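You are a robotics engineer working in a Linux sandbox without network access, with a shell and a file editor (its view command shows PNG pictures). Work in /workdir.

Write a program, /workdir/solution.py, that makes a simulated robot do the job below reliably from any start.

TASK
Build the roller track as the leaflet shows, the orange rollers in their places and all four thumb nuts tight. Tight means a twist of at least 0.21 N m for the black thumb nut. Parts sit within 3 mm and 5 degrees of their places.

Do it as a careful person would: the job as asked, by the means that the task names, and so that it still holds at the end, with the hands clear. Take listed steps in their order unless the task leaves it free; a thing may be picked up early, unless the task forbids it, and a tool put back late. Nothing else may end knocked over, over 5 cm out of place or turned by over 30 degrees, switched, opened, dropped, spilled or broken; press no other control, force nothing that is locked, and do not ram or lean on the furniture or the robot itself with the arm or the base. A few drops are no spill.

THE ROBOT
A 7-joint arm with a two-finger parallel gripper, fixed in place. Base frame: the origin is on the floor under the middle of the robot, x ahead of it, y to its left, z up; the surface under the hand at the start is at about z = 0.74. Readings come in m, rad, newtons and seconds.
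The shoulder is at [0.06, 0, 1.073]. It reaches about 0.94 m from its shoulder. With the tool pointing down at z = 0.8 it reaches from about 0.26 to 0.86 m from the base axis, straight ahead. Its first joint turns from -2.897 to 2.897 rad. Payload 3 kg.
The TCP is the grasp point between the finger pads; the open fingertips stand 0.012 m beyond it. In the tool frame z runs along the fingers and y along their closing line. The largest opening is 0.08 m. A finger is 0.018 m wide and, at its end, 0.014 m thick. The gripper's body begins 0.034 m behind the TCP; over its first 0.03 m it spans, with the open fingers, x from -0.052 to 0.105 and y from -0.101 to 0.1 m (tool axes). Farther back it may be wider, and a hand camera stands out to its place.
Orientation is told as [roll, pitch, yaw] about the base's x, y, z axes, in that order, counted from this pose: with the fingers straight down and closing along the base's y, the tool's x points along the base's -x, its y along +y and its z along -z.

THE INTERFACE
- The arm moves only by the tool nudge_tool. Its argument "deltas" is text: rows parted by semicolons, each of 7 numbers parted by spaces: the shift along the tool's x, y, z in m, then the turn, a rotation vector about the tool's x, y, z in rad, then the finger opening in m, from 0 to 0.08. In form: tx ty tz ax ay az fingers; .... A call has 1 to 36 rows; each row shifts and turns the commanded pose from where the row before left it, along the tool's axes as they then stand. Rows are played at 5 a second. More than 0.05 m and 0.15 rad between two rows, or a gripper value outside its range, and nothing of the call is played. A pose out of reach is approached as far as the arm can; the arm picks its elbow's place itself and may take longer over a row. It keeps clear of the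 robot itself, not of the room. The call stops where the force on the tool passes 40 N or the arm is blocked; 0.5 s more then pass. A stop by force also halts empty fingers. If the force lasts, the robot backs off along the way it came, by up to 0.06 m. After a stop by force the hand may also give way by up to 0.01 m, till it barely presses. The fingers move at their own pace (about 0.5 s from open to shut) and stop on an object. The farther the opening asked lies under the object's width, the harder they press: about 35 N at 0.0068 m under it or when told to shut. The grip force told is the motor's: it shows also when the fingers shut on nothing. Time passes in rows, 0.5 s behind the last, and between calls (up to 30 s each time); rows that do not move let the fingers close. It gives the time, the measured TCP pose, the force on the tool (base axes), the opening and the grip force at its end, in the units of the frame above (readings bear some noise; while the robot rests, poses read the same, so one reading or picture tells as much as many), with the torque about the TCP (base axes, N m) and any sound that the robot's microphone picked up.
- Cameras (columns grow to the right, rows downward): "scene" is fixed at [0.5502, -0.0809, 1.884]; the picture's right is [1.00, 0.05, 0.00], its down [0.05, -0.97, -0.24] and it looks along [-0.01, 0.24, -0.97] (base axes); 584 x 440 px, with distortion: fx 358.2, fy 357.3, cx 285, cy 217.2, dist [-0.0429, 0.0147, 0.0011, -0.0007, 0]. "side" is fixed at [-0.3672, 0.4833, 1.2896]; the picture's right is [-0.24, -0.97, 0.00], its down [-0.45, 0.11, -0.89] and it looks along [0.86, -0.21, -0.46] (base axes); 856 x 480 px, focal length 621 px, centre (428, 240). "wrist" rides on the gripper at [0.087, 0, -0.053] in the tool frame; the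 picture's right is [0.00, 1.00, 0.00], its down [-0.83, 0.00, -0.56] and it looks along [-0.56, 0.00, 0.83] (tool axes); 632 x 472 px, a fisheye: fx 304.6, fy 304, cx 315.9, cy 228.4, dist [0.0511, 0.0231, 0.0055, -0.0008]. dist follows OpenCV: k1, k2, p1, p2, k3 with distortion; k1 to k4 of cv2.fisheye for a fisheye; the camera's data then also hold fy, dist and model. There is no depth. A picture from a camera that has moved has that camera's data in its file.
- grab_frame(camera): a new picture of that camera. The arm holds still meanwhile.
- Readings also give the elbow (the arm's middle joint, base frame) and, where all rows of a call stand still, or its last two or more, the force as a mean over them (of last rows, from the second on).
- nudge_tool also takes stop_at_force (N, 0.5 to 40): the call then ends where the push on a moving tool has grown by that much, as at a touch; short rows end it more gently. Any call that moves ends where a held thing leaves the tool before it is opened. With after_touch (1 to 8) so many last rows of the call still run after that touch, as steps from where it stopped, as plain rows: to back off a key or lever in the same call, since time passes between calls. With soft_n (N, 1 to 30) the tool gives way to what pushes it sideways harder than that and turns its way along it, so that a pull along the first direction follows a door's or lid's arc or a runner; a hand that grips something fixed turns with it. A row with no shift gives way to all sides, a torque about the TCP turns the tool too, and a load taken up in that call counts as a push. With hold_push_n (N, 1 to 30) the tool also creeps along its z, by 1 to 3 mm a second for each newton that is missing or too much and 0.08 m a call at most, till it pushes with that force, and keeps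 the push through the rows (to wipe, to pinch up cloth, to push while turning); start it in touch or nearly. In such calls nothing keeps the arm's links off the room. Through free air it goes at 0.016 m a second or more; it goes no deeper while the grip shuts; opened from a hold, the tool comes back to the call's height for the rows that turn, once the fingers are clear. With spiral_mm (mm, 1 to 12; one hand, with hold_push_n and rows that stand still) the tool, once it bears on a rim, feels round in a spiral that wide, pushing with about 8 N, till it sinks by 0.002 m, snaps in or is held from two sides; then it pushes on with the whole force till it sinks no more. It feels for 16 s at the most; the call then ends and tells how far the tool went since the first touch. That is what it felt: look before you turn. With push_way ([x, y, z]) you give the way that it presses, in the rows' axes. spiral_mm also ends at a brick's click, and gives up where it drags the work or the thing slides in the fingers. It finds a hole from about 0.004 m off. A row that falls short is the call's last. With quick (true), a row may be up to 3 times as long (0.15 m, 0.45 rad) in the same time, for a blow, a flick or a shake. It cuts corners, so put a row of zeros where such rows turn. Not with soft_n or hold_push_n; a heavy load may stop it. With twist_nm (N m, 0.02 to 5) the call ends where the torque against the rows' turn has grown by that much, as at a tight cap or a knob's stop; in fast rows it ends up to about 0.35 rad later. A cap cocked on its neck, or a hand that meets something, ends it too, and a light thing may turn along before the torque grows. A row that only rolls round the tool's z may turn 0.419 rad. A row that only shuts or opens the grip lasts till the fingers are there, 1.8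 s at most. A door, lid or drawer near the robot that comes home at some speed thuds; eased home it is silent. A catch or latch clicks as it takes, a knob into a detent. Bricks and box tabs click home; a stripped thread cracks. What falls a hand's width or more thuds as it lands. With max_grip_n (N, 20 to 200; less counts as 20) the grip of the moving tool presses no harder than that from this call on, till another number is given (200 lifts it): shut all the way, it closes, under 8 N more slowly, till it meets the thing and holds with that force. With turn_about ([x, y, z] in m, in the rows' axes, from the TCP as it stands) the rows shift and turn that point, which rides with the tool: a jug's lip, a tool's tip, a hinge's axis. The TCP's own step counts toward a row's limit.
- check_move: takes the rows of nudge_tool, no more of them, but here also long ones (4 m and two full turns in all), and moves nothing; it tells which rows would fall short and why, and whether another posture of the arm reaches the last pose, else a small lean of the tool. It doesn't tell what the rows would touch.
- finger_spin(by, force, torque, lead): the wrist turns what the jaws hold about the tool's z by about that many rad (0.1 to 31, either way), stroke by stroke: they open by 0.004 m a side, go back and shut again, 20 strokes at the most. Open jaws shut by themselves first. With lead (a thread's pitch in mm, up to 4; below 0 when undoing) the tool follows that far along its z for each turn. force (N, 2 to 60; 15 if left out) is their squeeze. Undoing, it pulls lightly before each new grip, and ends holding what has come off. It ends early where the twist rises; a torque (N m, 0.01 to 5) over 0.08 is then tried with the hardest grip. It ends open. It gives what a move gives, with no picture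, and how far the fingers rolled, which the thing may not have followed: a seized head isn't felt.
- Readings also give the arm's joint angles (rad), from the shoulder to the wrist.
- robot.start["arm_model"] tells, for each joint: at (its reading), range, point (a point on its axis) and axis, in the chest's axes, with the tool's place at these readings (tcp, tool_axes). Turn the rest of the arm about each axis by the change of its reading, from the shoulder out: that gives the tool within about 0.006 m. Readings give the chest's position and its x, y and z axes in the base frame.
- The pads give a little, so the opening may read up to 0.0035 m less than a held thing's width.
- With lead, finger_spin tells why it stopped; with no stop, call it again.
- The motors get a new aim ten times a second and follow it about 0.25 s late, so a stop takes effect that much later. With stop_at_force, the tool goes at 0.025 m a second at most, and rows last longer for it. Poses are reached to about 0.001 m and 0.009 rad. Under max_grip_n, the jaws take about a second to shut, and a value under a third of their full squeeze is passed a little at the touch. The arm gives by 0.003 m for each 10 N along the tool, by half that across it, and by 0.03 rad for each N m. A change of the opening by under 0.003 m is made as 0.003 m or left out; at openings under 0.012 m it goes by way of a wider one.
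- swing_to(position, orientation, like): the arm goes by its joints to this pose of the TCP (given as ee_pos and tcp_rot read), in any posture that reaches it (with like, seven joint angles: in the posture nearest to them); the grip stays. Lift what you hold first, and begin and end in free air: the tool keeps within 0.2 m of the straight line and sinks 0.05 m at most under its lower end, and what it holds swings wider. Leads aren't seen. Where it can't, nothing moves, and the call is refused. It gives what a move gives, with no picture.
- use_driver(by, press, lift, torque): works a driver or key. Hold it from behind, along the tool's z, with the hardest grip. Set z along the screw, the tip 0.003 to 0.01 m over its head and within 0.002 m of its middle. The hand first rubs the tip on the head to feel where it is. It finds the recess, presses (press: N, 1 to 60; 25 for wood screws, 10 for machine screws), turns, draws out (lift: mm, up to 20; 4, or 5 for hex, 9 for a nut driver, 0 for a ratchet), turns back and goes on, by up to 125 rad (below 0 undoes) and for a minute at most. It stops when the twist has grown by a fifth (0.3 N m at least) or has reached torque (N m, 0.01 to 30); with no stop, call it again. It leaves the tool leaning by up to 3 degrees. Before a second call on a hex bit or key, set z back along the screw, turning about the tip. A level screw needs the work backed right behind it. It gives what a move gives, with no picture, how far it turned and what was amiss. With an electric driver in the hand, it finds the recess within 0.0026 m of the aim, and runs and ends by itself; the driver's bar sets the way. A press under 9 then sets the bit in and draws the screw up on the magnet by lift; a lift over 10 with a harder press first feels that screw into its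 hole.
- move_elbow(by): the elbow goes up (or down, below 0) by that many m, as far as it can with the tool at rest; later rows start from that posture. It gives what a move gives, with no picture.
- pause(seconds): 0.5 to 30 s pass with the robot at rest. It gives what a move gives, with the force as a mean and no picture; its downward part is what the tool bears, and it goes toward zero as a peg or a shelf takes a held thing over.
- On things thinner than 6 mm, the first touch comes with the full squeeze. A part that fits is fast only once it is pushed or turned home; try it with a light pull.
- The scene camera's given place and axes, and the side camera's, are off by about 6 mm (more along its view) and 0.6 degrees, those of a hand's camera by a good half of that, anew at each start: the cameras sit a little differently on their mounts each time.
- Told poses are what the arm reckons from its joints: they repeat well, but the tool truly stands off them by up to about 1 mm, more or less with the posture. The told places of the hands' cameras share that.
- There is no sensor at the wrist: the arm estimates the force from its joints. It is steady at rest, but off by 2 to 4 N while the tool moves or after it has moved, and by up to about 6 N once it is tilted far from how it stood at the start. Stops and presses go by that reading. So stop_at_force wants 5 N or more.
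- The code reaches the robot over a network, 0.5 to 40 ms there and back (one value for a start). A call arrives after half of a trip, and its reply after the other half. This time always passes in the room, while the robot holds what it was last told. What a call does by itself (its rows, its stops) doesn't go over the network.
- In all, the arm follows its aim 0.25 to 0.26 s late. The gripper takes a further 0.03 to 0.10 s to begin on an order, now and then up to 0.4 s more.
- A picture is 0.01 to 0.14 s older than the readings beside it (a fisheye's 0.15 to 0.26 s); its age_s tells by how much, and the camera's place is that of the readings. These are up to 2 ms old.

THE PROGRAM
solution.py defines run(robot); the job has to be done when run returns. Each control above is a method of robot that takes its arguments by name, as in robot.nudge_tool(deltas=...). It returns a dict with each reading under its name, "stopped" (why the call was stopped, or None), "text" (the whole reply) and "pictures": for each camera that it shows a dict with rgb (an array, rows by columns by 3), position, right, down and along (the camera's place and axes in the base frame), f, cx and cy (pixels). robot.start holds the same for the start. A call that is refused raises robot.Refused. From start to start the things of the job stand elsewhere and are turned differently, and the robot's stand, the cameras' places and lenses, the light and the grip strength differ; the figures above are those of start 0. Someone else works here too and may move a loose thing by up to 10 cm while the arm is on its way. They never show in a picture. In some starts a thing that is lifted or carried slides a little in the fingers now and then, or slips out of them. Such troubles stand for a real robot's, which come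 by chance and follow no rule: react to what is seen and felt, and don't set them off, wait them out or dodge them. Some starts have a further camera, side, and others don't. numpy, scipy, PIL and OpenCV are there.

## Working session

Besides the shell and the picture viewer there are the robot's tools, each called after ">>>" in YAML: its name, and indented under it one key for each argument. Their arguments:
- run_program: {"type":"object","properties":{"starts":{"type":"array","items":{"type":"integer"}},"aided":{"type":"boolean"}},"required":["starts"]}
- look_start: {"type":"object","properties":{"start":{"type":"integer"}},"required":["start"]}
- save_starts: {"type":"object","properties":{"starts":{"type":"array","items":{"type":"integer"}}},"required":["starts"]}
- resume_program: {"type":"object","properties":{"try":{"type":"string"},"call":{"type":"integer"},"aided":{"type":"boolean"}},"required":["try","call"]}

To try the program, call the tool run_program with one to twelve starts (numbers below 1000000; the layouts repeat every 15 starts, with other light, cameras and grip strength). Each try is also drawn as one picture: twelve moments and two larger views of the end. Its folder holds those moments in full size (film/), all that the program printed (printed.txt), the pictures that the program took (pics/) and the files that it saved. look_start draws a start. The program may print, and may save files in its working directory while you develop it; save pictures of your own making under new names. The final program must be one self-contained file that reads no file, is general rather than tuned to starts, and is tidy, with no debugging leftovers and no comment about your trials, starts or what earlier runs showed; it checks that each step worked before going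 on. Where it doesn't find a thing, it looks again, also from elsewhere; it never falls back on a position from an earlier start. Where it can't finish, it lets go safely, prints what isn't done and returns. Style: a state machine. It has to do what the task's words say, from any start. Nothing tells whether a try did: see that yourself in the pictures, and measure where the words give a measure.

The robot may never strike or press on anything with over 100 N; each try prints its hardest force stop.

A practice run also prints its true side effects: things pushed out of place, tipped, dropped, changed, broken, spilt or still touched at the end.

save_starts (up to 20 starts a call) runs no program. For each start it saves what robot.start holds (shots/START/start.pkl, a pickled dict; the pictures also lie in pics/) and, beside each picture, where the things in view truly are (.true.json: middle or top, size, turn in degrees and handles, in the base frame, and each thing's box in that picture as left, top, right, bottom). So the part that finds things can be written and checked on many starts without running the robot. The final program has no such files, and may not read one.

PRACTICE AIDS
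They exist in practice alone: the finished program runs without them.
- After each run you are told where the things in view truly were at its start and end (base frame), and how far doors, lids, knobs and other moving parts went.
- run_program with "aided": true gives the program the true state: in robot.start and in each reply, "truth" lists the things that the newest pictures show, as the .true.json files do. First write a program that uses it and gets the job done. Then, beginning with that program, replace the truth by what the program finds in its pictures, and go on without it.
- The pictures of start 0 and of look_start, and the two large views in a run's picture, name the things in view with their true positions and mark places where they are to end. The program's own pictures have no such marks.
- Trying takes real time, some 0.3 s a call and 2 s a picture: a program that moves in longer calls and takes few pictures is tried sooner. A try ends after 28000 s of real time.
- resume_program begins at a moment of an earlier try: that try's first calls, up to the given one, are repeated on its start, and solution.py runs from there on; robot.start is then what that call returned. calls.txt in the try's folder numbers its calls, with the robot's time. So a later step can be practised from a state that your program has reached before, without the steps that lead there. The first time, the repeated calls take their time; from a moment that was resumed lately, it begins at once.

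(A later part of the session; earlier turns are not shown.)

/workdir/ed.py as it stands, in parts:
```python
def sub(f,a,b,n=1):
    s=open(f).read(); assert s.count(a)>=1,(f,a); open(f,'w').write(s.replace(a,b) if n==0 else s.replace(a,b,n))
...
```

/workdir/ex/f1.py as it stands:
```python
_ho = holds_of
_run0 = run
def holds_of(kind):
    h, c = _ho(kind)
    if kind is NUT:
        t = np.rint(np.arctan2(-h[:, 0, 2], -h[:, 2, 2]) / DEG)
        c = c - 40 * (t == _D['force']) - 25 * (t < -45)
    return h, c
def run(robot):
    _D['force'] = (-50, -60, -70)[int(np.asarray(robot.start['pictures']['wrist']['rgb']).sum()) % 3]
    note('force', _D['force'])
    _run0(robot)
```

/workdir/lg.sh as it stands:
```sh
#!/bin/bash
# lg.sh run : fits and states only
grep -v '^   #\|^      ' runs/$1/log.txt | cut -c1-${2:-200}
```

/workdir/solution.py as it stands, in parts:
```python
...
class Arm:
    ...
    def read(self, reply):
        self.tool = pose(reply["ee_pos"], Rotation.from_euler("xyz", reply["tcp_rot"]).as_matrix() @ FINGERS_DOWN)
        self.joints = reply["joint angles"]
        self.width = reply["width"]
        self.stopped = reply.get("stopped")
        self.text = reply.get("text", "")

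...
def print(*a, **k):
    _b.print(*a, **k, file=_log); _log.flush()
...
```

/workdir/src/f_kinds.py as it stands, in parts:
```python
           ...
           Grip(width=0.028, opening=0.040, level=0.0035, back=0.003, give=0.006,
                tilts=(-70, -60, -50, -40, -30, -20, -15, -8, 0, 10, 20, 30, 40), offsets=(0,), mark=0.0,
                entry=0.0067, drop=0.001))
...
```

>>> run_program:
  starts: [7,11,12,22,26,27]
  aided: true

```text
start 7: the program ran to its end; ended at 1408 s after 782 calls; force stops 0; side effects: none; picture: runs/024_start7/film.png
truly, at the start (base frame, m): track frame middle [0.581, 0.352, 0.789], turned -38.0 degrees; grey track roller middle [0.232, 0.53, 0.766], turned 49.0 degrees; grey track roller middle [0.29, 0.597, 0.766], turned 49.0 degrees; grey track roller middle [0.319, 0.63, 0.766], turned 49.0 degrees; grey track roller middle [0.376, 0.697, 0.766], turned 49.0 degrees; orange brake roller middle [0.261, 0.564, 0.766], turned 49.0 degrees; grey track roller middle [0.405, 0.73, 0.766], turned 49.0 degrees; orange brake roller middle [0.347, 0.664, 0.766], turned 49.0 degrees; axle keeper middle [0.698, 0.134, 0.757], turned 31.0 degrees; yellow guide rail middle [0.75, 0.049, 0.76], turned 31.0 degrees; axle keeper middle [0.724, 0.091, 0.757], turned 31.0 degrees; yellow guide rail middle [0.776, 0.006, 0.76], turned 31.0 degrees; red end stop middle [0.803, -0.04, 0.784], turned 31.0 degrees; white spacer middle [0.458, 0.236, 0.751], turned -66.0 degrees; white spacer middle [0.566, 0.0, 0.751], turned 91.0 degrees; white spacer middle [0.318, 0.23, 0.751], turned 27.0 degrees
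truly, at the end (base frame, m): track frame middle [0.581, 0.352, 0.789], turned -39.0 degrees; grey track roller middle [0.47, 0.44, 0.779], turned -39.0 degrees; grey track roller middle [0.539, 0.385, 0.779], turned -39.0 degrees; grey track roller middle [0.504, 0.412, 0.779], turned -39.0 degrees; grey track roller middle [0.574, 0.358, 0.779], turned 141.0 degrees; orange brake roller middle [0.678, 0.276, 0.779], turned 141.0 degrees; grey track roller middle [0.643, 0.303, 0.779], turned -39.0 degrees; orange brake roller middle [0.609, 0.331, 0.779], turned -39.0 degrees; axle keeper middle [0.638, 0.438, 0.788], turned -39.0 degrees; yellow guide rail middle [0.638, 0.438, 0.819], turned 142.0 degrees; axle keeper middle [0.51, 0.278, 0.788], turned 141.0 degrees; yellow guide rail middle [0.51, 0.277, 0.819], turned 142.0 degrees; red end stop middle [0.697, 0.259, 0.794], turned 51.0 degrees; white spacer middle [0.552, 0.507, 0.802], turned -60.0 degrees; white spacer middle [0.723, 0.369, 0.802], turned 112.0 degrees; white spacer middle [0.424, 0.346, 0.802], turned 33.0 degrees
filled 20 tight 4 t 1407.5 pics 165 cpu 211; force -70; fit_held-fail@131; swing@136; nut -2; nut -2; nut -2; nut -2

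start 11: the program ran to its end; ended at 1348 s after 776 calls; force stops 0; side effects: none; picture: runs/024_start11/film.png
truly, at the start (base frame, m): track frame middle [0.558, 0.465, 0.789], turned -46.0 degrees; grey track roller middle [0.155, 0.622, 0.766], turned 40.0 degrees; grey track roller middle [0.223, 0.679, 0.766], turned 40.0 degrees; grey track roller middle [0.256, 0.707, 0.766], turned 40.0 degrees; grey track roller middle [0.323, 0.764, 0.766], turned 40.0 degrees; orange brake roller middle [0.189, 0.65, 0.766], turned 40.0 degrees; grey track roller middle [0.357, 0.792, 0.766], turned 40.0 degrees; orange brake roller middle [0.29, 0.736, 0.766], turned 40.0 degrees; axle keeper middle [0.648, 0.243, 0.757], turned 44.0 degrees; yellow guide rail middle [0.717, 0.17, 0.76], turned 44.0 degrees; axle keeper middle [0.683, 0.207, 0.757], turned 44.0 degrees; yellow guide rail middle [0.759, 0.138, 0.76], turned -140.0 degrees; red end stop middle [0.789, 0.096, 0.784], turned 44.0 degrees; white spacer middle [0.429, 0.252, 0.759], turned 133.0 degrees; white spacer middle [0.297, 0.33, 0.751], turned 156.0 degrees; white spacer middle [0.545, 0.068, 0.751], turned 157.0 degrees
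truly, at the end (base frame, m): track frame middle [0.558, 0.464, 0.789], turned -46.0 degrees; grey track roller middle [0.552, 0.471, 0.779], turned -46.0 degrees; grey track roller middle [0.49, 0.534, 0.779], turned -46.0 degrees; grey track roller middle [0.46, 0.566, 0.779], turned -46.0 degrees; grey track roller middle [0.522, 0.502, 0.779], turned -46.0 degrees; orange brake roller middle [0.643, 0.375, 0.779], turned -46.0 degrees; grey track roller middle [0.613, 0.408, 0.779], turned -46.0 degrees; orange brake roller middle [0.581, 0.439, 0.779], turned -46.0 degrees; axle keeper middle [0.478, 0.399, 0.788], turned -46.0 degrees; yellow guide rail middle [0.626, 0.542, 0.819], turned 134.0 degrees; axle keeper middle [0.626, 0.541, 0.788], turned 134.0 degrees; yellow guide rail middle [0.478, 0.4, 0.819], turned -46.0 degrees; red end stop middle [0.66, 0.356, 0.794], turned 44.0 degrees; white spacer middle [0.401, 0.478, 0.802], turned 147.0 degrees; white spacer middle [0.702, 0.462, 0.802], turned 141.0 degrees; white spacer middle [0.55, 0.62, 0.802], turned -159.0 degrees
filled 20 tight 4 t 1348.3 pics 158 cpu 206; force -50; spiral@126; nut -3; nut -4; nut -3; fit_held-fail@151; nut -2

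start 12: the program ran to its end; ended at 1388 s after 779 calls; force stops 0; side effects: none; picture: runs/024_start12/film.png
truly, at the start (base frame, m): track frame middle [0.529, 0.399, 0.789], turned 145.0 degrees; grey track roller middle [0.22, 0.563, 0.766], turned 57.0 degrees; grey track roller middle [0.269, 0.636, 0.766], turned 57.0 degrees; grey track roller middle [0.293, 0.673, 0.766], turned 57.0 degrees; grey track roller middle [0.342, 0.746, 0.766], turned 57.0 degrees; orange brake roller middle [0.245, 0.6, 0.766], turned 57.0 degrees; grey track roller middle [0.366, 0.783, 0.766], turned 57.0 degrees; orange brake roller middle [0.317, 0.71, 0.766], turned 57.0 degrees; axle keeper middle [0.641, 0.132, 0.757], turned 66.0 degrees; yellow guide rail middle [0.732, 0.092, 0.76], turned 66.0 degrees; axle keeper middle [0.686, 0.112, 0.757], turned 66.0 degrees; yellow guide rail middle [0.778, 0.072, 0.76], turned 66.0 degrees; red end stop middle [0.826, 0.05, 0.784], turned 66.0 degrees; white spacer middle [0.302, 0.252, 0.751], turned 2.0 degrees; white spacer middle [0.181, 0.466, 0.751], turned 20.0 degrees; white spacer middle [0.465, 0.091, 0.751], turned 12.0 degrees
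truly, at the end (base frame, m): track frame middle [0.529, 0.399, 0.789], turned 145.0 degrees; grey track roller middle [0.537, 0.394, 0.779], turned -35.0 degrees; grey track roller middle [0.646, 0.319, 0.779], turned 145.0 degrees; grey track roller middle [0.61, 0.344, 0.779], turned -35.0 degrees; grey track roller middle [0.573, 0.369, 0.779], turned -35.0 degrees; orange brake roller middle [0.428, 0.469, 0.779], turned -35.0 degrees; grey track roller middle [0.464, 0.444, 0.779], turned -35.0 degrees; orange brake roller middle [0.501, 0.419, 0.779], turned -35.0 degrees; axle keeper middle [0.596, 0.478, 0.788], turned 146.0 degrees; yellow guide rail middle [0.479, 0.309, 0.819], turned 145.0 degrees; axle keeper middle [0.479, 0.309, 0.788], turned 146.0 degrees; yellow guide rail middle [0.596, 0.479, 0.819], turned 145.0 degrees; red end stop middle [0.406, 0.483, 0.794], turned 55.0 degrees; white spacer middle [0.569, 0.246, 0.802], turned -2.0 degrees; white spacer middle [0.686, 0.416, 0.802], turned -29.0 degrees; white spacer middle [0.505, 0.54, 0.802], turned 54.0 degrees
filled 20 tight 4 t 1388.2 pics 164 cpu 223; force -60; insert>CARRY grey roller @57; insert>CARRY keeper @81; spiral@132; nut -2; fit_held-fail@139; spiral@141; nut -2; spiral@150; nut -2; nut -2

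start 22: the program ran to its end; ended at 1383 s after 783 calls; force stops 0; side effects: none; picture: runs/024_start22/film.png
truly, at the start (base frame, m): track frame middle [0.581, 0.352, 0.789], turned -39.0 degrees; grey track roller middle [0.232, 0.53, 0.766], turned 49.0 degrees; grey track roller middle [0.29, 0.597, 0.766], turned 49.0 degrees; grey track roller middle [0.319, 0.63, 0.766], turned 49.0 degrees; grey track roller middle [0.376, 0.697, 0.766], turned 49.0 degrees; orange brake roller middle [0.261, 0.564, 0.766], turned 49.0 degrees; grey track roller middle [0.405, 0.73, 0.766], turned 49.0 degrees; orange brake roller middle [0.347, 0.664, 0.766], turned 49.0 degrees; axle keeper middle [0.698, 0.134, 0.757], turned 31.0 degrees; yellow guide rail middle [0.75, 0.049, 0.76], turned 31.0 degrees; axle keeper middle [0.724, 0.091, 0.757], turned 31.0 degrees; yellow guide rail middle [0.776, 0.006, 0.76], turned 31.0 degrees; red end stop middle [0.803, -0.04, 0.784], turned 31.0 degrees; white spacer middle [0.458, 0.236, 0.751], turned -66.0 degrees; white spacer middle [0.566, 0.0, 0.751], turned 91.0 degrees; white spacer middle [0.318, 0.23, 0.751], turned 27.0 degrees
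truly, at the end (base frame, m): track frame middle [0.582, 0.351, 0.789], turned -39.0 degrees; grey track roller middle [0.471, 0.439, 0.779], turned -39.0 degrees; grey track roller middle [0.541, 0.384, 0.779], turned -39.0 degrees; grey track roller middle [0.643, 0.302, 0.779], turned -39.0 degrees; grey track roller middle [0.575, 0.357, 0.779], turned -39.0 degrees; orange brake roller middle [0.678, 0.274, 0.779], turned -39.0 degrees; grey track roller middle [0.506, 0.412, 0.779], turned -39.0 degrees; orange brake roller middle [0.609, 0.329, 0.779], turned -39.0 degrees; axle keeper middle [0.639, 0.437, 0.788], turned -39.0 degrees; yellow guide rail middle [0.639, 0.437, 0.819], turned 141.0 degrees; axle keeper middle [0.51, 0.277, 0.788], turned 141.0 degrees; yellow guide rail middle [0.511, 0.276, 0.819], turned 141.0 degrees; red end stop middle [0.698, 0.258, 0.794], turned 51.0 degrees; white spacer middle [0.596, 0.208, 0.802], turned -74.0 degrees; white spacer middle [0.553, 0.505, 0.802], turned 127.0 degrees; white spacer middle [0.424, 0.345, 0.802], turned 33.0 degrees
filled 20 tight 4 t 1382.6 pics 165 cpu 213; force -60; fit_held-fail@131; nut -3; spiral@142; nut -3; spiral@151; nut -4; spiral@160; nut -1

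start 26: the program ran to its end; ended at 1421 s after 804 calls; force stops 0; side effects: none; picture: runs/024_start26/film.png
truly, at the start (base frame, m): track frame middle [0.558, 0.465, 0.789], turned -46.0 degrees; grey track roller middle [0.155, 0.622, 0.766], turned 40.0 degrees; grey track roller middle [0.223, 0.679, 0.766], turned 40.0 degrees; grey track roller middle [0.256, 0.707, 0.766], turned 40.0 degrees; grey track roller middle [0.323, 0.764, 0.766], turned 40.0 degrees; orange brake roller middle [0.189, 0.65, 0.766], turned 40.0 degrees; grey track roller middle [0.357, 0.792, 0.766], turned 40.0 degrees; orange brake roller middle [0.29, 0.736, 0.766], turned 40.0 degrees; axle keeper middle [0.648, 0.243, 0.757], turned 44.0 degrees; yellow guide rail middle [0.717, 0.17, 0.76], turned 44.0 degrees; axle keeper middle [0.683, 0.207, 0.757], turned 44.0 degrees; yellow guide rail middle [0.759, 0.138, 0.76], turned -140.0 degrees; red end stop middle [0.789, 0.096, 0.784], turned 44.0 degrees; white spacer middle [0.429, 0.252, 0.759], turned 133.0 degrees; white spacer middle [0.297, 0.33, 0.751], turned 156.0 degrees; white spacer middle [0.545, 0.068, 0.751], turned 157.0 degrees
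truly, at the end (base frame, m): track frame middle [0.558, 0.463, 0.789], turned -46.0 degrees; grey track roller middle [0.491, 0.534, 0.779], turned -46.0 degrees; grey track roller middle [0.551, 0.469, 0.779], turned -46.0 degrees; grey track roller middle [0.46, 0.564, 0.779], turned -46.0 degrees; grey track roller middle [0.522, 0.502, 0.779], turned -46.0 degrees; orange brake roller middle [0.644, 0.375, 0.779], turned -46.0 degrees; grey track roller middle [0.613, 0.406, 0.779], turned -46.0 degrees; orange brake roller middle [0.582, 0.437, 0.779], turned -46.0 degrees; axle keeper middle [0.477, 0.398, 0.788], turned -46.0 degrees; yellow guide rail middle [0.627, 0.541, 0.819], turned 134.0 degrees; axle keeper middle [0.626, 0.541, 0.788], turned 134.0 degrees; yellow guide rail middle [0.477, 0.398, 0.819], turned -46.0 degrees; red end stop middle [0.661, 0.355, 0.794], turned 44.0 degrees; white spacer middle [0.553, 0.319, 0.802], turned 117.0 degrees; white spacer middle [0.702, 0.461, 0.802], turned 125.0 degrees; white spacer middle [0.55, 0.62, 0.802], turned -158.0 degrees
filled 20 tight 4 t 1420.7 pics 165 cpu 216; force -50; unseated end stop @66; nut -2; nut -2; spiral@151; nut -3; spiral@160; nut -3

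start 27: the program ran to its end; ended at 1374 s after 769 calls; force stops 0; side effects: none; picture: runs/024_start27/film.png
truly, at the start (base frame, m): track frame middle [0.529, 0.399, 0.789], turned 145.0 degrees; grey track roller middle [0.22, 0.563, 0.766], turned 57.0 degrees; grey track roller middle [0.269, 0.636, 0.766], turned 57.0 degrees; grey track roller middle [0.293, 0.673, 0.766], turned 57.0 degrees; grey track roller middle [0.342, 0.746, 0.766], turned 57.0 degrees; orange brake roller middle [0.245, 0.6, 0.766], turned 57.0 degrees; grey track roller middle [0.366, 0.783, 0.766], turned 57.0 degrees; orange brake roller middle [0.317, 0.71, 0.766], turned 57.0 degrees; axle keeper middle [0.641, 0.132, 0.757], turned 66.0 degrees; yellow guide rail middle [0.732, 0.092, 0.76], turned 66.0 degrees; axle keeper middle [0.686, 0.112, 0.757], turned 66.0 degrees; yellow guide rail middle [0.778, 0.072, 0.76], turned 66.0 degrees; red end stop middle [0.826, 0.05, 0.784], turned 66.0 degrees; white spacer middle [0.302, 0.252, 0.751], turned 2.0 degrees; white spacer middle [0.181, 0.466, 0.751], turned 20.0 degrees; white spacer middle [0.465, 0.091, 0.751], turned 12.0 degrees
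truly, at the end (base frame, m): track frame middle [0.528, 0.397, 0.789], turned 145.0 degrees; grey track roller middle [0.536, 0.393, 0.779], turned -35.0 degrees; grey track roller middle [0.571, 0.367, 0.779], turned -35.0 degrees; grey track roller middle [0.644, 0.316, 0.779], turned -35.0 degrees; grey track roller middle [0.608, 0.343, 0.779], turned 145.0 degrees; orange brake roller middle [0.426, 0.467, 0.779], turned -35.0 degrees; grey track roller middle [0.464, 0.442, 0.779], turned -35.0 degrees; orange brake roller middle [0.5, 0.418, 0.779], turned -35.0 degrees; axle keeper middle [0.476, 0.307, 0.788], turned 145.0 degrees; yellow guide rail middle [0.476, 0.307, 0.819], turned 145.0 degrees; axle keeper middle [0.594, 0.477, 0.788], turned 145.0 degrees; yellow guide rail middle [0.594, 0.477, 0.819], turned 145.0 degrees; red end stop middle [0.406, 0.483, 0.794], turned 55.0 degrees; white spacer middle [0.567, 0.245, 0.802], turned -2.0 degrees; white spacer middle [0.386, 0.37, 0.802], turned -15.0 degrees; white spacer middle [0.684, 0.414, 0.802], turned 38.0 degrees
filled 20 tight 4 t 1374.3 pics 158 cpu 214; force -60; fit_held-fail@124; spiral@126; nut -2; nut -2; nut -2; nut -2
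```

```bash
cd /workdir; for s in 7 11 12 22 26 27; do echo "#### $s"; ./lg.sh 024_start$s 130 | awk '/plan thumb/{p=($0 ~ /tilt -[567]0/)} /REACH_NUT/{p=0} p' | grep -v '^==' | grep -v "fit_frame.*OK" | sed 's/ n .*\[/ [/' | cut -c1-110; done
```

```text
#### 7
   plan thumb nut from [0.3556 0.315  0.7509] to [ 0.101  -0.103   0.0563] offset 4 tilt -50 short 0
   fit_lying @130 OK q 0.82 [-0.6 0.3 0.2 mm; 2.3 -0.7 0.0 deg]
   fit_held @131 FAIL q 0.12 [0.6 -0.2 0.7 mm; 0.0 0.0 0.0 deg]
   fit_held @132 OK q 0.93 [-0.0 0.1 0.9 mm; -0.0 0.2 0.0 deg]
   fit_held @133 OK q 0.93 [-0.0 0.2 0.1 mm; -0.0 0.2 -0.0 deg]
   fit_held @134 OK q 0.93 [0.0 0.1 -0.3 mm; -0.0 0.1 -0.0 deg]
   fit_seated @136 OK q 0.86 [0.1 0.1 -0.9 mm; 0.3 -0.3 -0.0 deg]
#### 11
   plan thumb nut from [0.5111 0.2266 0.7519] to [0.101  0.103  0.0563] offset 6 tilt -50 short 0
   fit_lying @123 OK q 0.73 [-1.8 -1.9 -0.2 mm; -0.6 0.8 -0.0 deg]
   fit_held @124 OK q 0.95 [-0.4 0.2 -0.5 mm; -0.0 -0.1 -0.0 deg]
   fit_held @125 OK q 1.00 [0.0 0.2 -0.0 mm; -0.0 -0.1 0.0 deg]
   fit_held @126 OK q 1.00 [0.0 -0.0 -0.1 mm; 0.0 0.2 -0.0 deg]
   fit_held @127 OK q 0.47 [-0.0 0.3 1.5 mm; 0.0 0.2 -0.0 deg]
   fit_seated @129 OK q 1.00 [1.6 -0.8 -0.8 mm; 0.6 1.1 -0.0 deg]
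#### 12
   plan thumb nut from [0.4972 0.1698 0.7517] to [0.101  0.103  0.0563] offset 6 tilt -60 short 0
   fit_lying @129 OK q 0.74 [-2.2 -2.0 -0.2 mm; 1.0 0.7 0.0 deg]
   fit_held @130 OK q 0.73 [-0.7 -0.1 -1.1 mm; -0.0 0.1 -0.0 deg]
   fit_held @131 OK q 1.00 [-0.0 0.3 0.3 mm; 0.0 0.2 -0.0 deg]
   fit_held @132 OK q 1.00 [-0.0 -0.0 0.0 mm; 0.0 0.2 0.0 deg]
   fit_held @133 OK q 1.00 [-0.0 0.1 0.0 mm; 0.0 -0.0 -0.0 deg]
   fit_seated @135 OK q 0.93 [-0.3 0.5 -0.9 mm; -1.7 -0.1 0.0 deg]
   plan thumb nut from [0.3689 0.2174 0.7528] to [-0.119   0.103   0.0563] offset 6 tilt -60 short 0
   fit_lying @138 OK q 0.93 [-1.2 0.5 0.2 mm; -0.3 0.1 -0.0 deg]
   fit_held @139 FAIL q 0.33 [-0.6 -0.6 -1.2 mm; -0.0 0.2 -0.0 deg]
   fit_held @140 OK q 0.86 [-0.0 -0.5 0.9 mm; -0.0 -0.0 -0.0 deg]
   fit_held @141 OK q 0.80 [-0.0 -0.2 0.0 mm; -0.0 0.1 -0.0 deg]
   fit_held @142 OK q 1.00 [0.0 -0.3 -0.5 mm; 0.0 0.2 -0.0 deg]
   fit_seated @144 OK q 0.93 [-0.1 0.3 -0.8 mm; -1.5 0.2 -0.0 deg]
#### 22
   plan thumb nut from [0.3555 0.3154 0.7505] to [ 0.101  -0.103   0.0563] offset 6 tilt -60 short 0
   fit_lying @130 OK q 0.90 [-0.6 0.1 -0.1 mm; 0.8 -0.8 0.0 deg]
   fit_held @131 FAIL q 0.26 [-0.1 -0.2 -0.2 mm; 0.0 0.1 0.0 deg]
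   fit_held @132 OK q 0.92 [-0.0 0.4 1.2 mm; -0.0 0.1 0.0 deg]
   fit_held @133 OK q 0.92 [-0.0 0.1 0.0 mm; -0.0 0.2 -0.0 deg]
   fit_held @134 OK q 0.92 [0.0 -0.0 -0.0 mm; -0.0 0.2 -0.0 deg]
   fit_seated @136 OK q 0.91 [0.6 0.1 -0.9 mm; 1.2 -0.2 0.0 deg]
#### 26
   plan thumb nut from [0.5125 0.2276 0.7512] to [0.101  0.103  0.0563] offset 2 tilt -50 short 0
   fit_lying @130 OK q 0.89 [-0.7 -0.1 -0.3 mm; -0.0 1.0 -0.0 deg]
   fit_held @131 OK q 1.00 [1.0 0.1 1.3 mm; -0.0 0.2 -0.0 deg]
   fit_held @132 OK q 1.00 [-0.0 0.0 0.2 mm; -0.0 0.1 -0.0 deg]
   fit_held @133 OK q 1.00 [0.0 0.1 -0.0 mm; -0.0 0.1 -0.0 deg]
   fit_held @134 OK q 0.93 [0.0 -0.0 -0.0 mm; -0.0 0.2 -0.0 deg]
   fit_seated @136 OK q 0.94 [0.4 -0.4 -0.4 mm; 0.5 0.6 0.0 deg]
#### 27
   plan thumb nut from [0.4962 0.17   0.7519] to [0.101  0.103  0.0563] offset 3 tilt -60 short 0
   fit_lying @123 OK q 0.73 [-2.9 -1.5 -0.2 mm; 2.1 -1.2 0.0 deg]
   fit_held @124 FAIL q 0.29 [-0.5 -0.1 -0.9 mm; 0.0 -0.1 -0.0 deg]
   fit_held @125 OK q 1.00 [0.0 0.5 -0.2 mm; 0.1 0.5 -0.0 deg]
   fit_held @126 OK q 1.00 [0.0 0.1 -0.0 mm; 0.1 0.4 0.0 deg]
   fit_held @127 OK q 1.00 [0.0 -0.1 -0.1 mm; 0.0 0.1 0.0 deg]
   fit_seated @129 OK q 0.88 [-0.2 -0.8 -1.6 mm; -1.9 -0.7 -0.0 deg]
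   plan thumb nut from [0.3681 0.2174 0.753 ] to [-0.119   0.103   0.0563] offset 5 tilt -60 short 0
   fit_lying @132 OK q 0.94 [-0.0 0.3 0.3 mm; -0.9 -0.9 -0.0 deg]
   fit_held @133 OK q 0.54 [0.2 0.1 0.4 mm; 0.0 0.1 -0.0 deg]
   fit_held @134 OK q 0.86 [-0.0 -0.3 0.8 mm; -0.0 0.0 0.0 deg]
   fit_held @135 OK q 0.86 [-0.0 -0.0 0.0 mm; 0.0 0.1 0.0 deg]
   fit_held @136 OK q 0.86 [0.0 0.0 -0.0 mm; 0.0 0.1 0.0 deg]
   fit_seated @138 OK q 0.86 [-0.5 -0.1 -1.3 mm; -0.7 0.4 0.0 deg]
```

```bash
cd /workdir && python3 - <<'E'
from ed import *
sub('src/f_kinds.py','tilts=(-70, -60, -50, -40,','tilts=(-60, -50, -40,')
E
cat src/e_map.py src/g_survey.py
```

```text
# ------------------------------------------------------------------ maps of the table

HALF_TURN = np.arange(0, 180, 3) * DEG


class Map:
    """A square of the room, as seen from straight above at one height."""

    def __init__(self, middle, half, cell):
        self.cell = cell
        self.corner = np.array(middle[:2]) - half
        steps = np.arange(int(2 * half / cell) + 1) * cell
        self.grid = np.stack(np.meshgrid(*(self.corner[:, None] + steps)), -1)

    def points(self, height):
        return np.dstack([self.grid, np.full(self.grid.shape[:2], height)])

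    def value(self, values, place):
        return sample(np.float32(values), np.array([[(place[:2] - self.corner) / self.cell]]))[0, 0]

    def layer(self, view, height):
        """The view's colours at each cell, and how much they count."""
        pixels = view.project(self.points(height))
        sight = self.points(height) - view.eye
        worth = (unit(sight)[..., 2] ** 4 / (sight ** 2).sum(-1)).astype(np.float32)
        return view.colours(pixels), sample(view.clear, pixels) * worth

    def blend(self, views, height, feature):
        """A feature of the colours, as a mean over the views in which near and steep ones count most."""
        total = weight = 0
        for view in views:
            colours, seen = self.layer(view, height)
            total, weight = total + seen * feature(colours), weight + seen
        return total / np.maximum(weight, 1e-6)

    def stencil(self, patches, yaw):
        """A filter from patches (x, y, length, width, weight), each of which gives its weighted mean."""
        size = int(max(np.hypot(abs(x) + a / 2, abs(y) + b / 2) for x, y, a, b, _ in patches) / self.cell) + 1
        u, v = np.meshgrid(*[np.arange(-size, size + 1) * self.cell] * 2)
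        u, v = u * np.cos(yaw) + v * np.sin(yaw), v * np.cos(yaw) - u * np.sin(yaw)
        kernel = 0
        for x, y, length, width, weight in patches:
            patch = np.clip((length / 2 - abs(u - x)) / self.cell + 0.5, 0, 1)
            patch *= np.clip((width / 2 - abs(v - y)) / self.cell + 0.5, 0, 1)
            kernel = kernel + weight * patch / patch.sum()
        return kernel.astype(np.float32)

    def matches(self, feature, patches, height, least, spacing, most, yaws=HALF_TURN, within=1):
        """The poses, with their scores, at which the patches fit the feature best."""
        scores = np.array([cv2.filter2D(feature, -1, self.stencil(patches, yaw), borderType=cv2.BORDER_CONSTANT)
                           for yaw in yaws])
        best = scores.max(0) * within
        rows, columns = np.nonzero((best > least) & (best == maximum_filter(best, int(spacing / self.cell) * 2 + 1)))
        found = [(float(best[r, c]), flat_pose([*self.grid[r, c], height], yaws[scores[:, r, c].argmax()]))
                 for r, c in zip(rows, columns)]
        return sorted(found, key=lambda match: -match[0])[:most]


def ramp(values, low, high):
    return np.clip((values - low) / (high - low), 0, 1)


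def tints(colours):
    """The logarithms of red over green and of blue over green."""
    logs = np.log(colours + 4)
    return logs[..., 0] - logs[..., 1], logs[..., 2] - logs[..., 1]


def blueness(colours):
    red, blue = tints(colours)
    return ramp(blue - red, 0.45, 0.75) * ramp(colours[..., 2], 30, 50)


def find_frame(view):
    """The rough pose of the frame, if the whole of it is in the picture, or None."""
    chart = Map(SHOULDER, 1.0, 0.005)
    patches = [(0, side * 0.103, 0.32, 0.03, 0.5) for side in (-1, 1)] + [(0, 0, 0.32, 0.1, -0.3)]
    blue = chart.blend([view], TABLE + FRAME_HEIGHT - BAR_DEPTH / 2, blueness)
    steps = step_grid(x=(0.027, 0.003), y=(0.012, 0.004), yaw=(3 * DEG, 1.5 * DEG))
    for _, rough in chart.matches(blue, patches, TABLE + FRAME_HEIGHT, least=0.45, spacing=0.1, most=3):
        start = search_pose([view], frame_outline, rough, steps, 0.0015)
        fit = fit_pose([view], frame_outline, rough, [0.03, 0.03, 0.01, 0.02, 0.02, 0.1], start=start)
        if fit.share(LONG_EDGE) > 0.5 and view.holds(view.project(apply(fit.pose, FRAME_EDGES.points))).all():
            return fit.pose
    return None


# ------------------------------------------------------------------ finding things

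def likeness(shade, table):
    """A function that tells, from 0 to 1, how well colours fit a shade."""
    def feature(colours):
        (red, blue), (table_red, table_blue) = tints(colours), tints(table)
        values = red - table_red, blue - table_blue, colours[..., 1] / table[1]
        result = np.float32(1)
        for value, (low, high), soft in zip(values, shade, (0.05, 0.07, 0.25 * shade[2][0])):
            result = result * ramp(value, low - soft, low) * ramp(-value, -high - soft, -high)
        return result
    return feature


def nearest_views(views, place, count):
    seeing = [view for view in views if view.sees(place[None])[0]]
    return sorted(seeing, key=lambda view: np.linalg.norm(view.eye - place))[:count]


def refit(views, part, spread, steps=None):
    """Fits a part near its pose, starting from there and from the best of some steps away."""
    shape = part.kind.shape
    starts = [np.zeros(6)] + ([] if steps is None else [search_pose(views[:3], shape.outline, part.pose, steps)])
    spread = np.r_[spread[:5], 0.5 * (len(shape.spins) > 1) if part.kind.small else spread[5]]
    best = max((fit_pose(views, shape.outline, part.pose, spread, (4, 2.5, 1.5, 1.5), start + np.r_[0, 0, 0, Z * spin])
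                for start in starts for spin in shape.spins), key=Fit.quality)
    if part.kind.small:
        best.pose[:3, :3] = turn_between(part.pose[:3, 2], best.pose[:3, 2]) @ part.pose[:3, :3]
    return best


def at_rest(part):
    """The part, set level on the table or on its support, if it nearly lies so. Otherwise the very same part."""
    up = part.pose[:3, 2]
    on_side = part.kind is SPACER and abs(up[2]) < 0.25
    goal = unit(up * [1, 1, 0]) if on_side else Z * np.sign(up[2])
    level = Part(part.kind, pose(part.pose[:3, 3], turn_between(up, goal) @ part.pose[:3, :3]))
    fall = min(level.skin[:, 2].min() - TABLE - np.array([0, part.kind.shape.support]), key=abs)
    if abs(fall) < 0.003 and (on_side or abs(up[2]) > np.cos((9 if part.kind.small else 1.5) * DEG)):
        return Part(part.kind, raised(level.pose, -fall))
    return part


class Survey:
    """Pictures of the table from several places, and what can be found in them."""

    def __init__(self, views, middle, table):
        self.views = views
        self.table = table
        self.chart = Map(middle, 0.75, 0.003)
        bare = cv2.erode((self.shown(TABLE_SHADE, TABLE) > 0.7).astype(np.uint8), np.ones((3, 3)))
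        patches = cv2.findContours(bare, cv2.RETR_EXTERNAL, cv2.CHAIN_APPROX_SIMPLE)[0]
        hull = cv2.convexHull(np.concatenate([patch for patch in patches if cv2.contourArea(patch) > 200]))
        self.top = cv2.dilate(cv2.fillConvexPoly(np.zeros(bare.shape, np.float32), hull, 1), np.ones((3, 3)))
        self.top *= np.linalg.norm(self.chart.grid - SHOULDER[:2], axis=-1) < 0.95

    def shown(self, shade, height):
        return self.chart.blend(self.views, height, likeness(shade, self.table))

    def leave_out(self, boxes):
        self.views = [view.without(boxes) for view in self.views]

    def over(self, frame, solids):
        """The same survey, for what lies on the frame or within it."""
        other = copy.copy(self)
        other.views = [view.behind(solids) for view in self.views]
        cells = apply(inverse(frame), self.chart.points(TABLE))[..., :2]
        other.top = (abs(cells) < (FRAME_END + 0.04, BAR_OUTER + 0.04)).all(-1)
        return other

    def fit(self, kind, rough):
        """The best fit of a thing near a place where its shade shows."""
        views = nearest_views(self.views, rough[:3, 3], 5)
        if kind.small:
            steps = step_grid(x=(0.004, 0.002), y=(0.004, 0.002), z=(0.004, 0.004))
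            spread = [0.006, 0.006, 0.006, 0.15, 0.15, 0]
        else:
            steps = step_grid(x=(0.009, 0.003), y=(0.009, 0.003), z=(0.015, 0.005), yaw=(1.5 * DEG, 1.5 * DEG))
            spread = [0.01, 0.01, 0.015, 0.01, 0.05, 0.05]
        fits = []
        for posture in kind.shape.postures if len(views) > 1 else ():
            fits.append(refit(views, Part(kind, rough @ posture), spread, steps))
            if fits[-1].quality() > 0.9:
                break
        return max(fits, key=Fit.quality, default=None)

    def find(self, kind, count, known=(), lift=0.0):
        """Up to count more things of a kind, which lie about this much higher than usual."""
        def new(place):
            taken = any(gap(place, part.pose[:3, 3]) < 0.015 or part.box.distance(place) < 0.001
                        for part in same + found)
            return not taken and self.chart.value(self.top, place) > 0.5

        same, found = [part for part in known if part.kind is kind], []
        if count > 0:
            height = TABLE + kind.shape.support * (0.4 if kind.small else 1) + kind.shape.half[2] + lift
            feature = self.shown(kind.shade, height + 0.6 * kind.shape.half[2])
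            matches = self.chart.matches(feature, kind.shape.patches, height, least=0.3, spacing=0.015,
                                         most=count + len(same) + 4, yaws=[0.0] if kind.small else HALF_TURN,
                                         within=self.top)
            for score, rough in matches:
                fit = self.fit(kind, rough) if len(found) < count and new(rough[:3, 3]) else None
                if fit and fit.quality() + 0.3 * score > 0.79 and new(fit.pose[:3, 3]):
                    found.append(at_rest(Part(kind, fit.pose)))
        return found

    def find_leaflet(self, frame):
        """The box that holds the leaflet, which leans behind the frame, or None."""
        away = frame[:3, 1] * np.sign(frame[:3, 1] @ (frame[:3, 3] - SHOULDER))
        patches = [(0, 0.02, 0.42, 0.03, 1), (0, -0.01, 0.42, 0.016, -0.7),
                   *[(x, 0.02, 0.03, 0.03, -0.15) for x in (-0.23, 0.23)]]
        yaws = np.arctan2(-away[0], away[1]) + np.arange(-44, 45, 2) * DEG
        paper = self.shown(PAPER_SHADE, TABLE + 0.005)
        matches = self.chart.matches(paper, patches, TABLE, least=0.4, spacing=0.1, most=3, yaws=yaws, within=self.top)
        for _, rough in matches:
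            fit = fit_pose(self.views, leaflet_outline, rough @ turns(X, [-30])[0],
                           [0.02, 0.02, 0.01, 0.1, 0.001, 0.05], (14, 10, 6, 4, 2, 1.5))
            if fit.share() > 0.4:
                return Box.spanning((-0.212, 0.212), (-0.001, 0.26), (-0.008, 0.31)).at(fit.pose)
        return None

    def find_wood(self):
        """The cells that show the tray or the rack."""
        wood = (self.shown(WOOD_SHADE, TABLE + 0.012) * self.top > 0.5).astype(np.uint8)
        wood = cv2.morphologyEx(wood, cv2.MORPH_OPEN, np.ones((2, 2)))
        wood = cv2.morphologyEx(wood, cv2.MORPH_CLOSE, np.ones((13, 13)))
        return self.chart.points(TABLE)[wood > 0]
```

```bash
cd /workdir && rm -rf /tmp/src_025 && cp -r src /tmp/src_025 && cat > final.sh <<'E'
#!/bin/bash
# final build: sections parted by two blank lines
python3 - <<'P'
import glob
open('solution.py','w').write('\n\n\n'.join(open(f).read().strip('\n') for f in sorted(glob.glob('src/[a-y]_*.py')))+'\n')
P
E
chmod +x final.sh && ./final.sh && wc solution.py && awk 'length>120' solution.py | wc -l; python3 -m pyflakes solution.py 2>&1 | head -3; python3 - <<'E'
import ast,re,collections
s=open('/workdir/solution.py').read(); t=ast.parse(s)
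names=collections.Counter(re.findall(r'[A-Za-z_]\w*',s))
defs=[n.name for n in ast.walk(t) if isinstance(n,(ast.FunctionDef,ast.ClassDef))]+[x.id for n in t.body if isinstance(n,ast.Assign) for tg in n.targets for x in ast.walk(tg) if isinstance(x,ast.Name)]
print('used once:',[d for d in defs if names[d]==1])
print('io:',re.findall(r'.*(?:open\(|pickle|truth|imread|\.load).*',s))
print('prints:',len(re.findall(r'print\(',s)))
import solution; print(solution.run)
E
```

```text
 1947 11316 92381 solution.py
0
python3.13: No module named pyflakes
used once: ['inspect', 'align', 'release', 'check', 'reach_nut', 'turn_nut', 'check_nut']
io: []
prints: 2
<function run at 0x7f01669a5da0>
```

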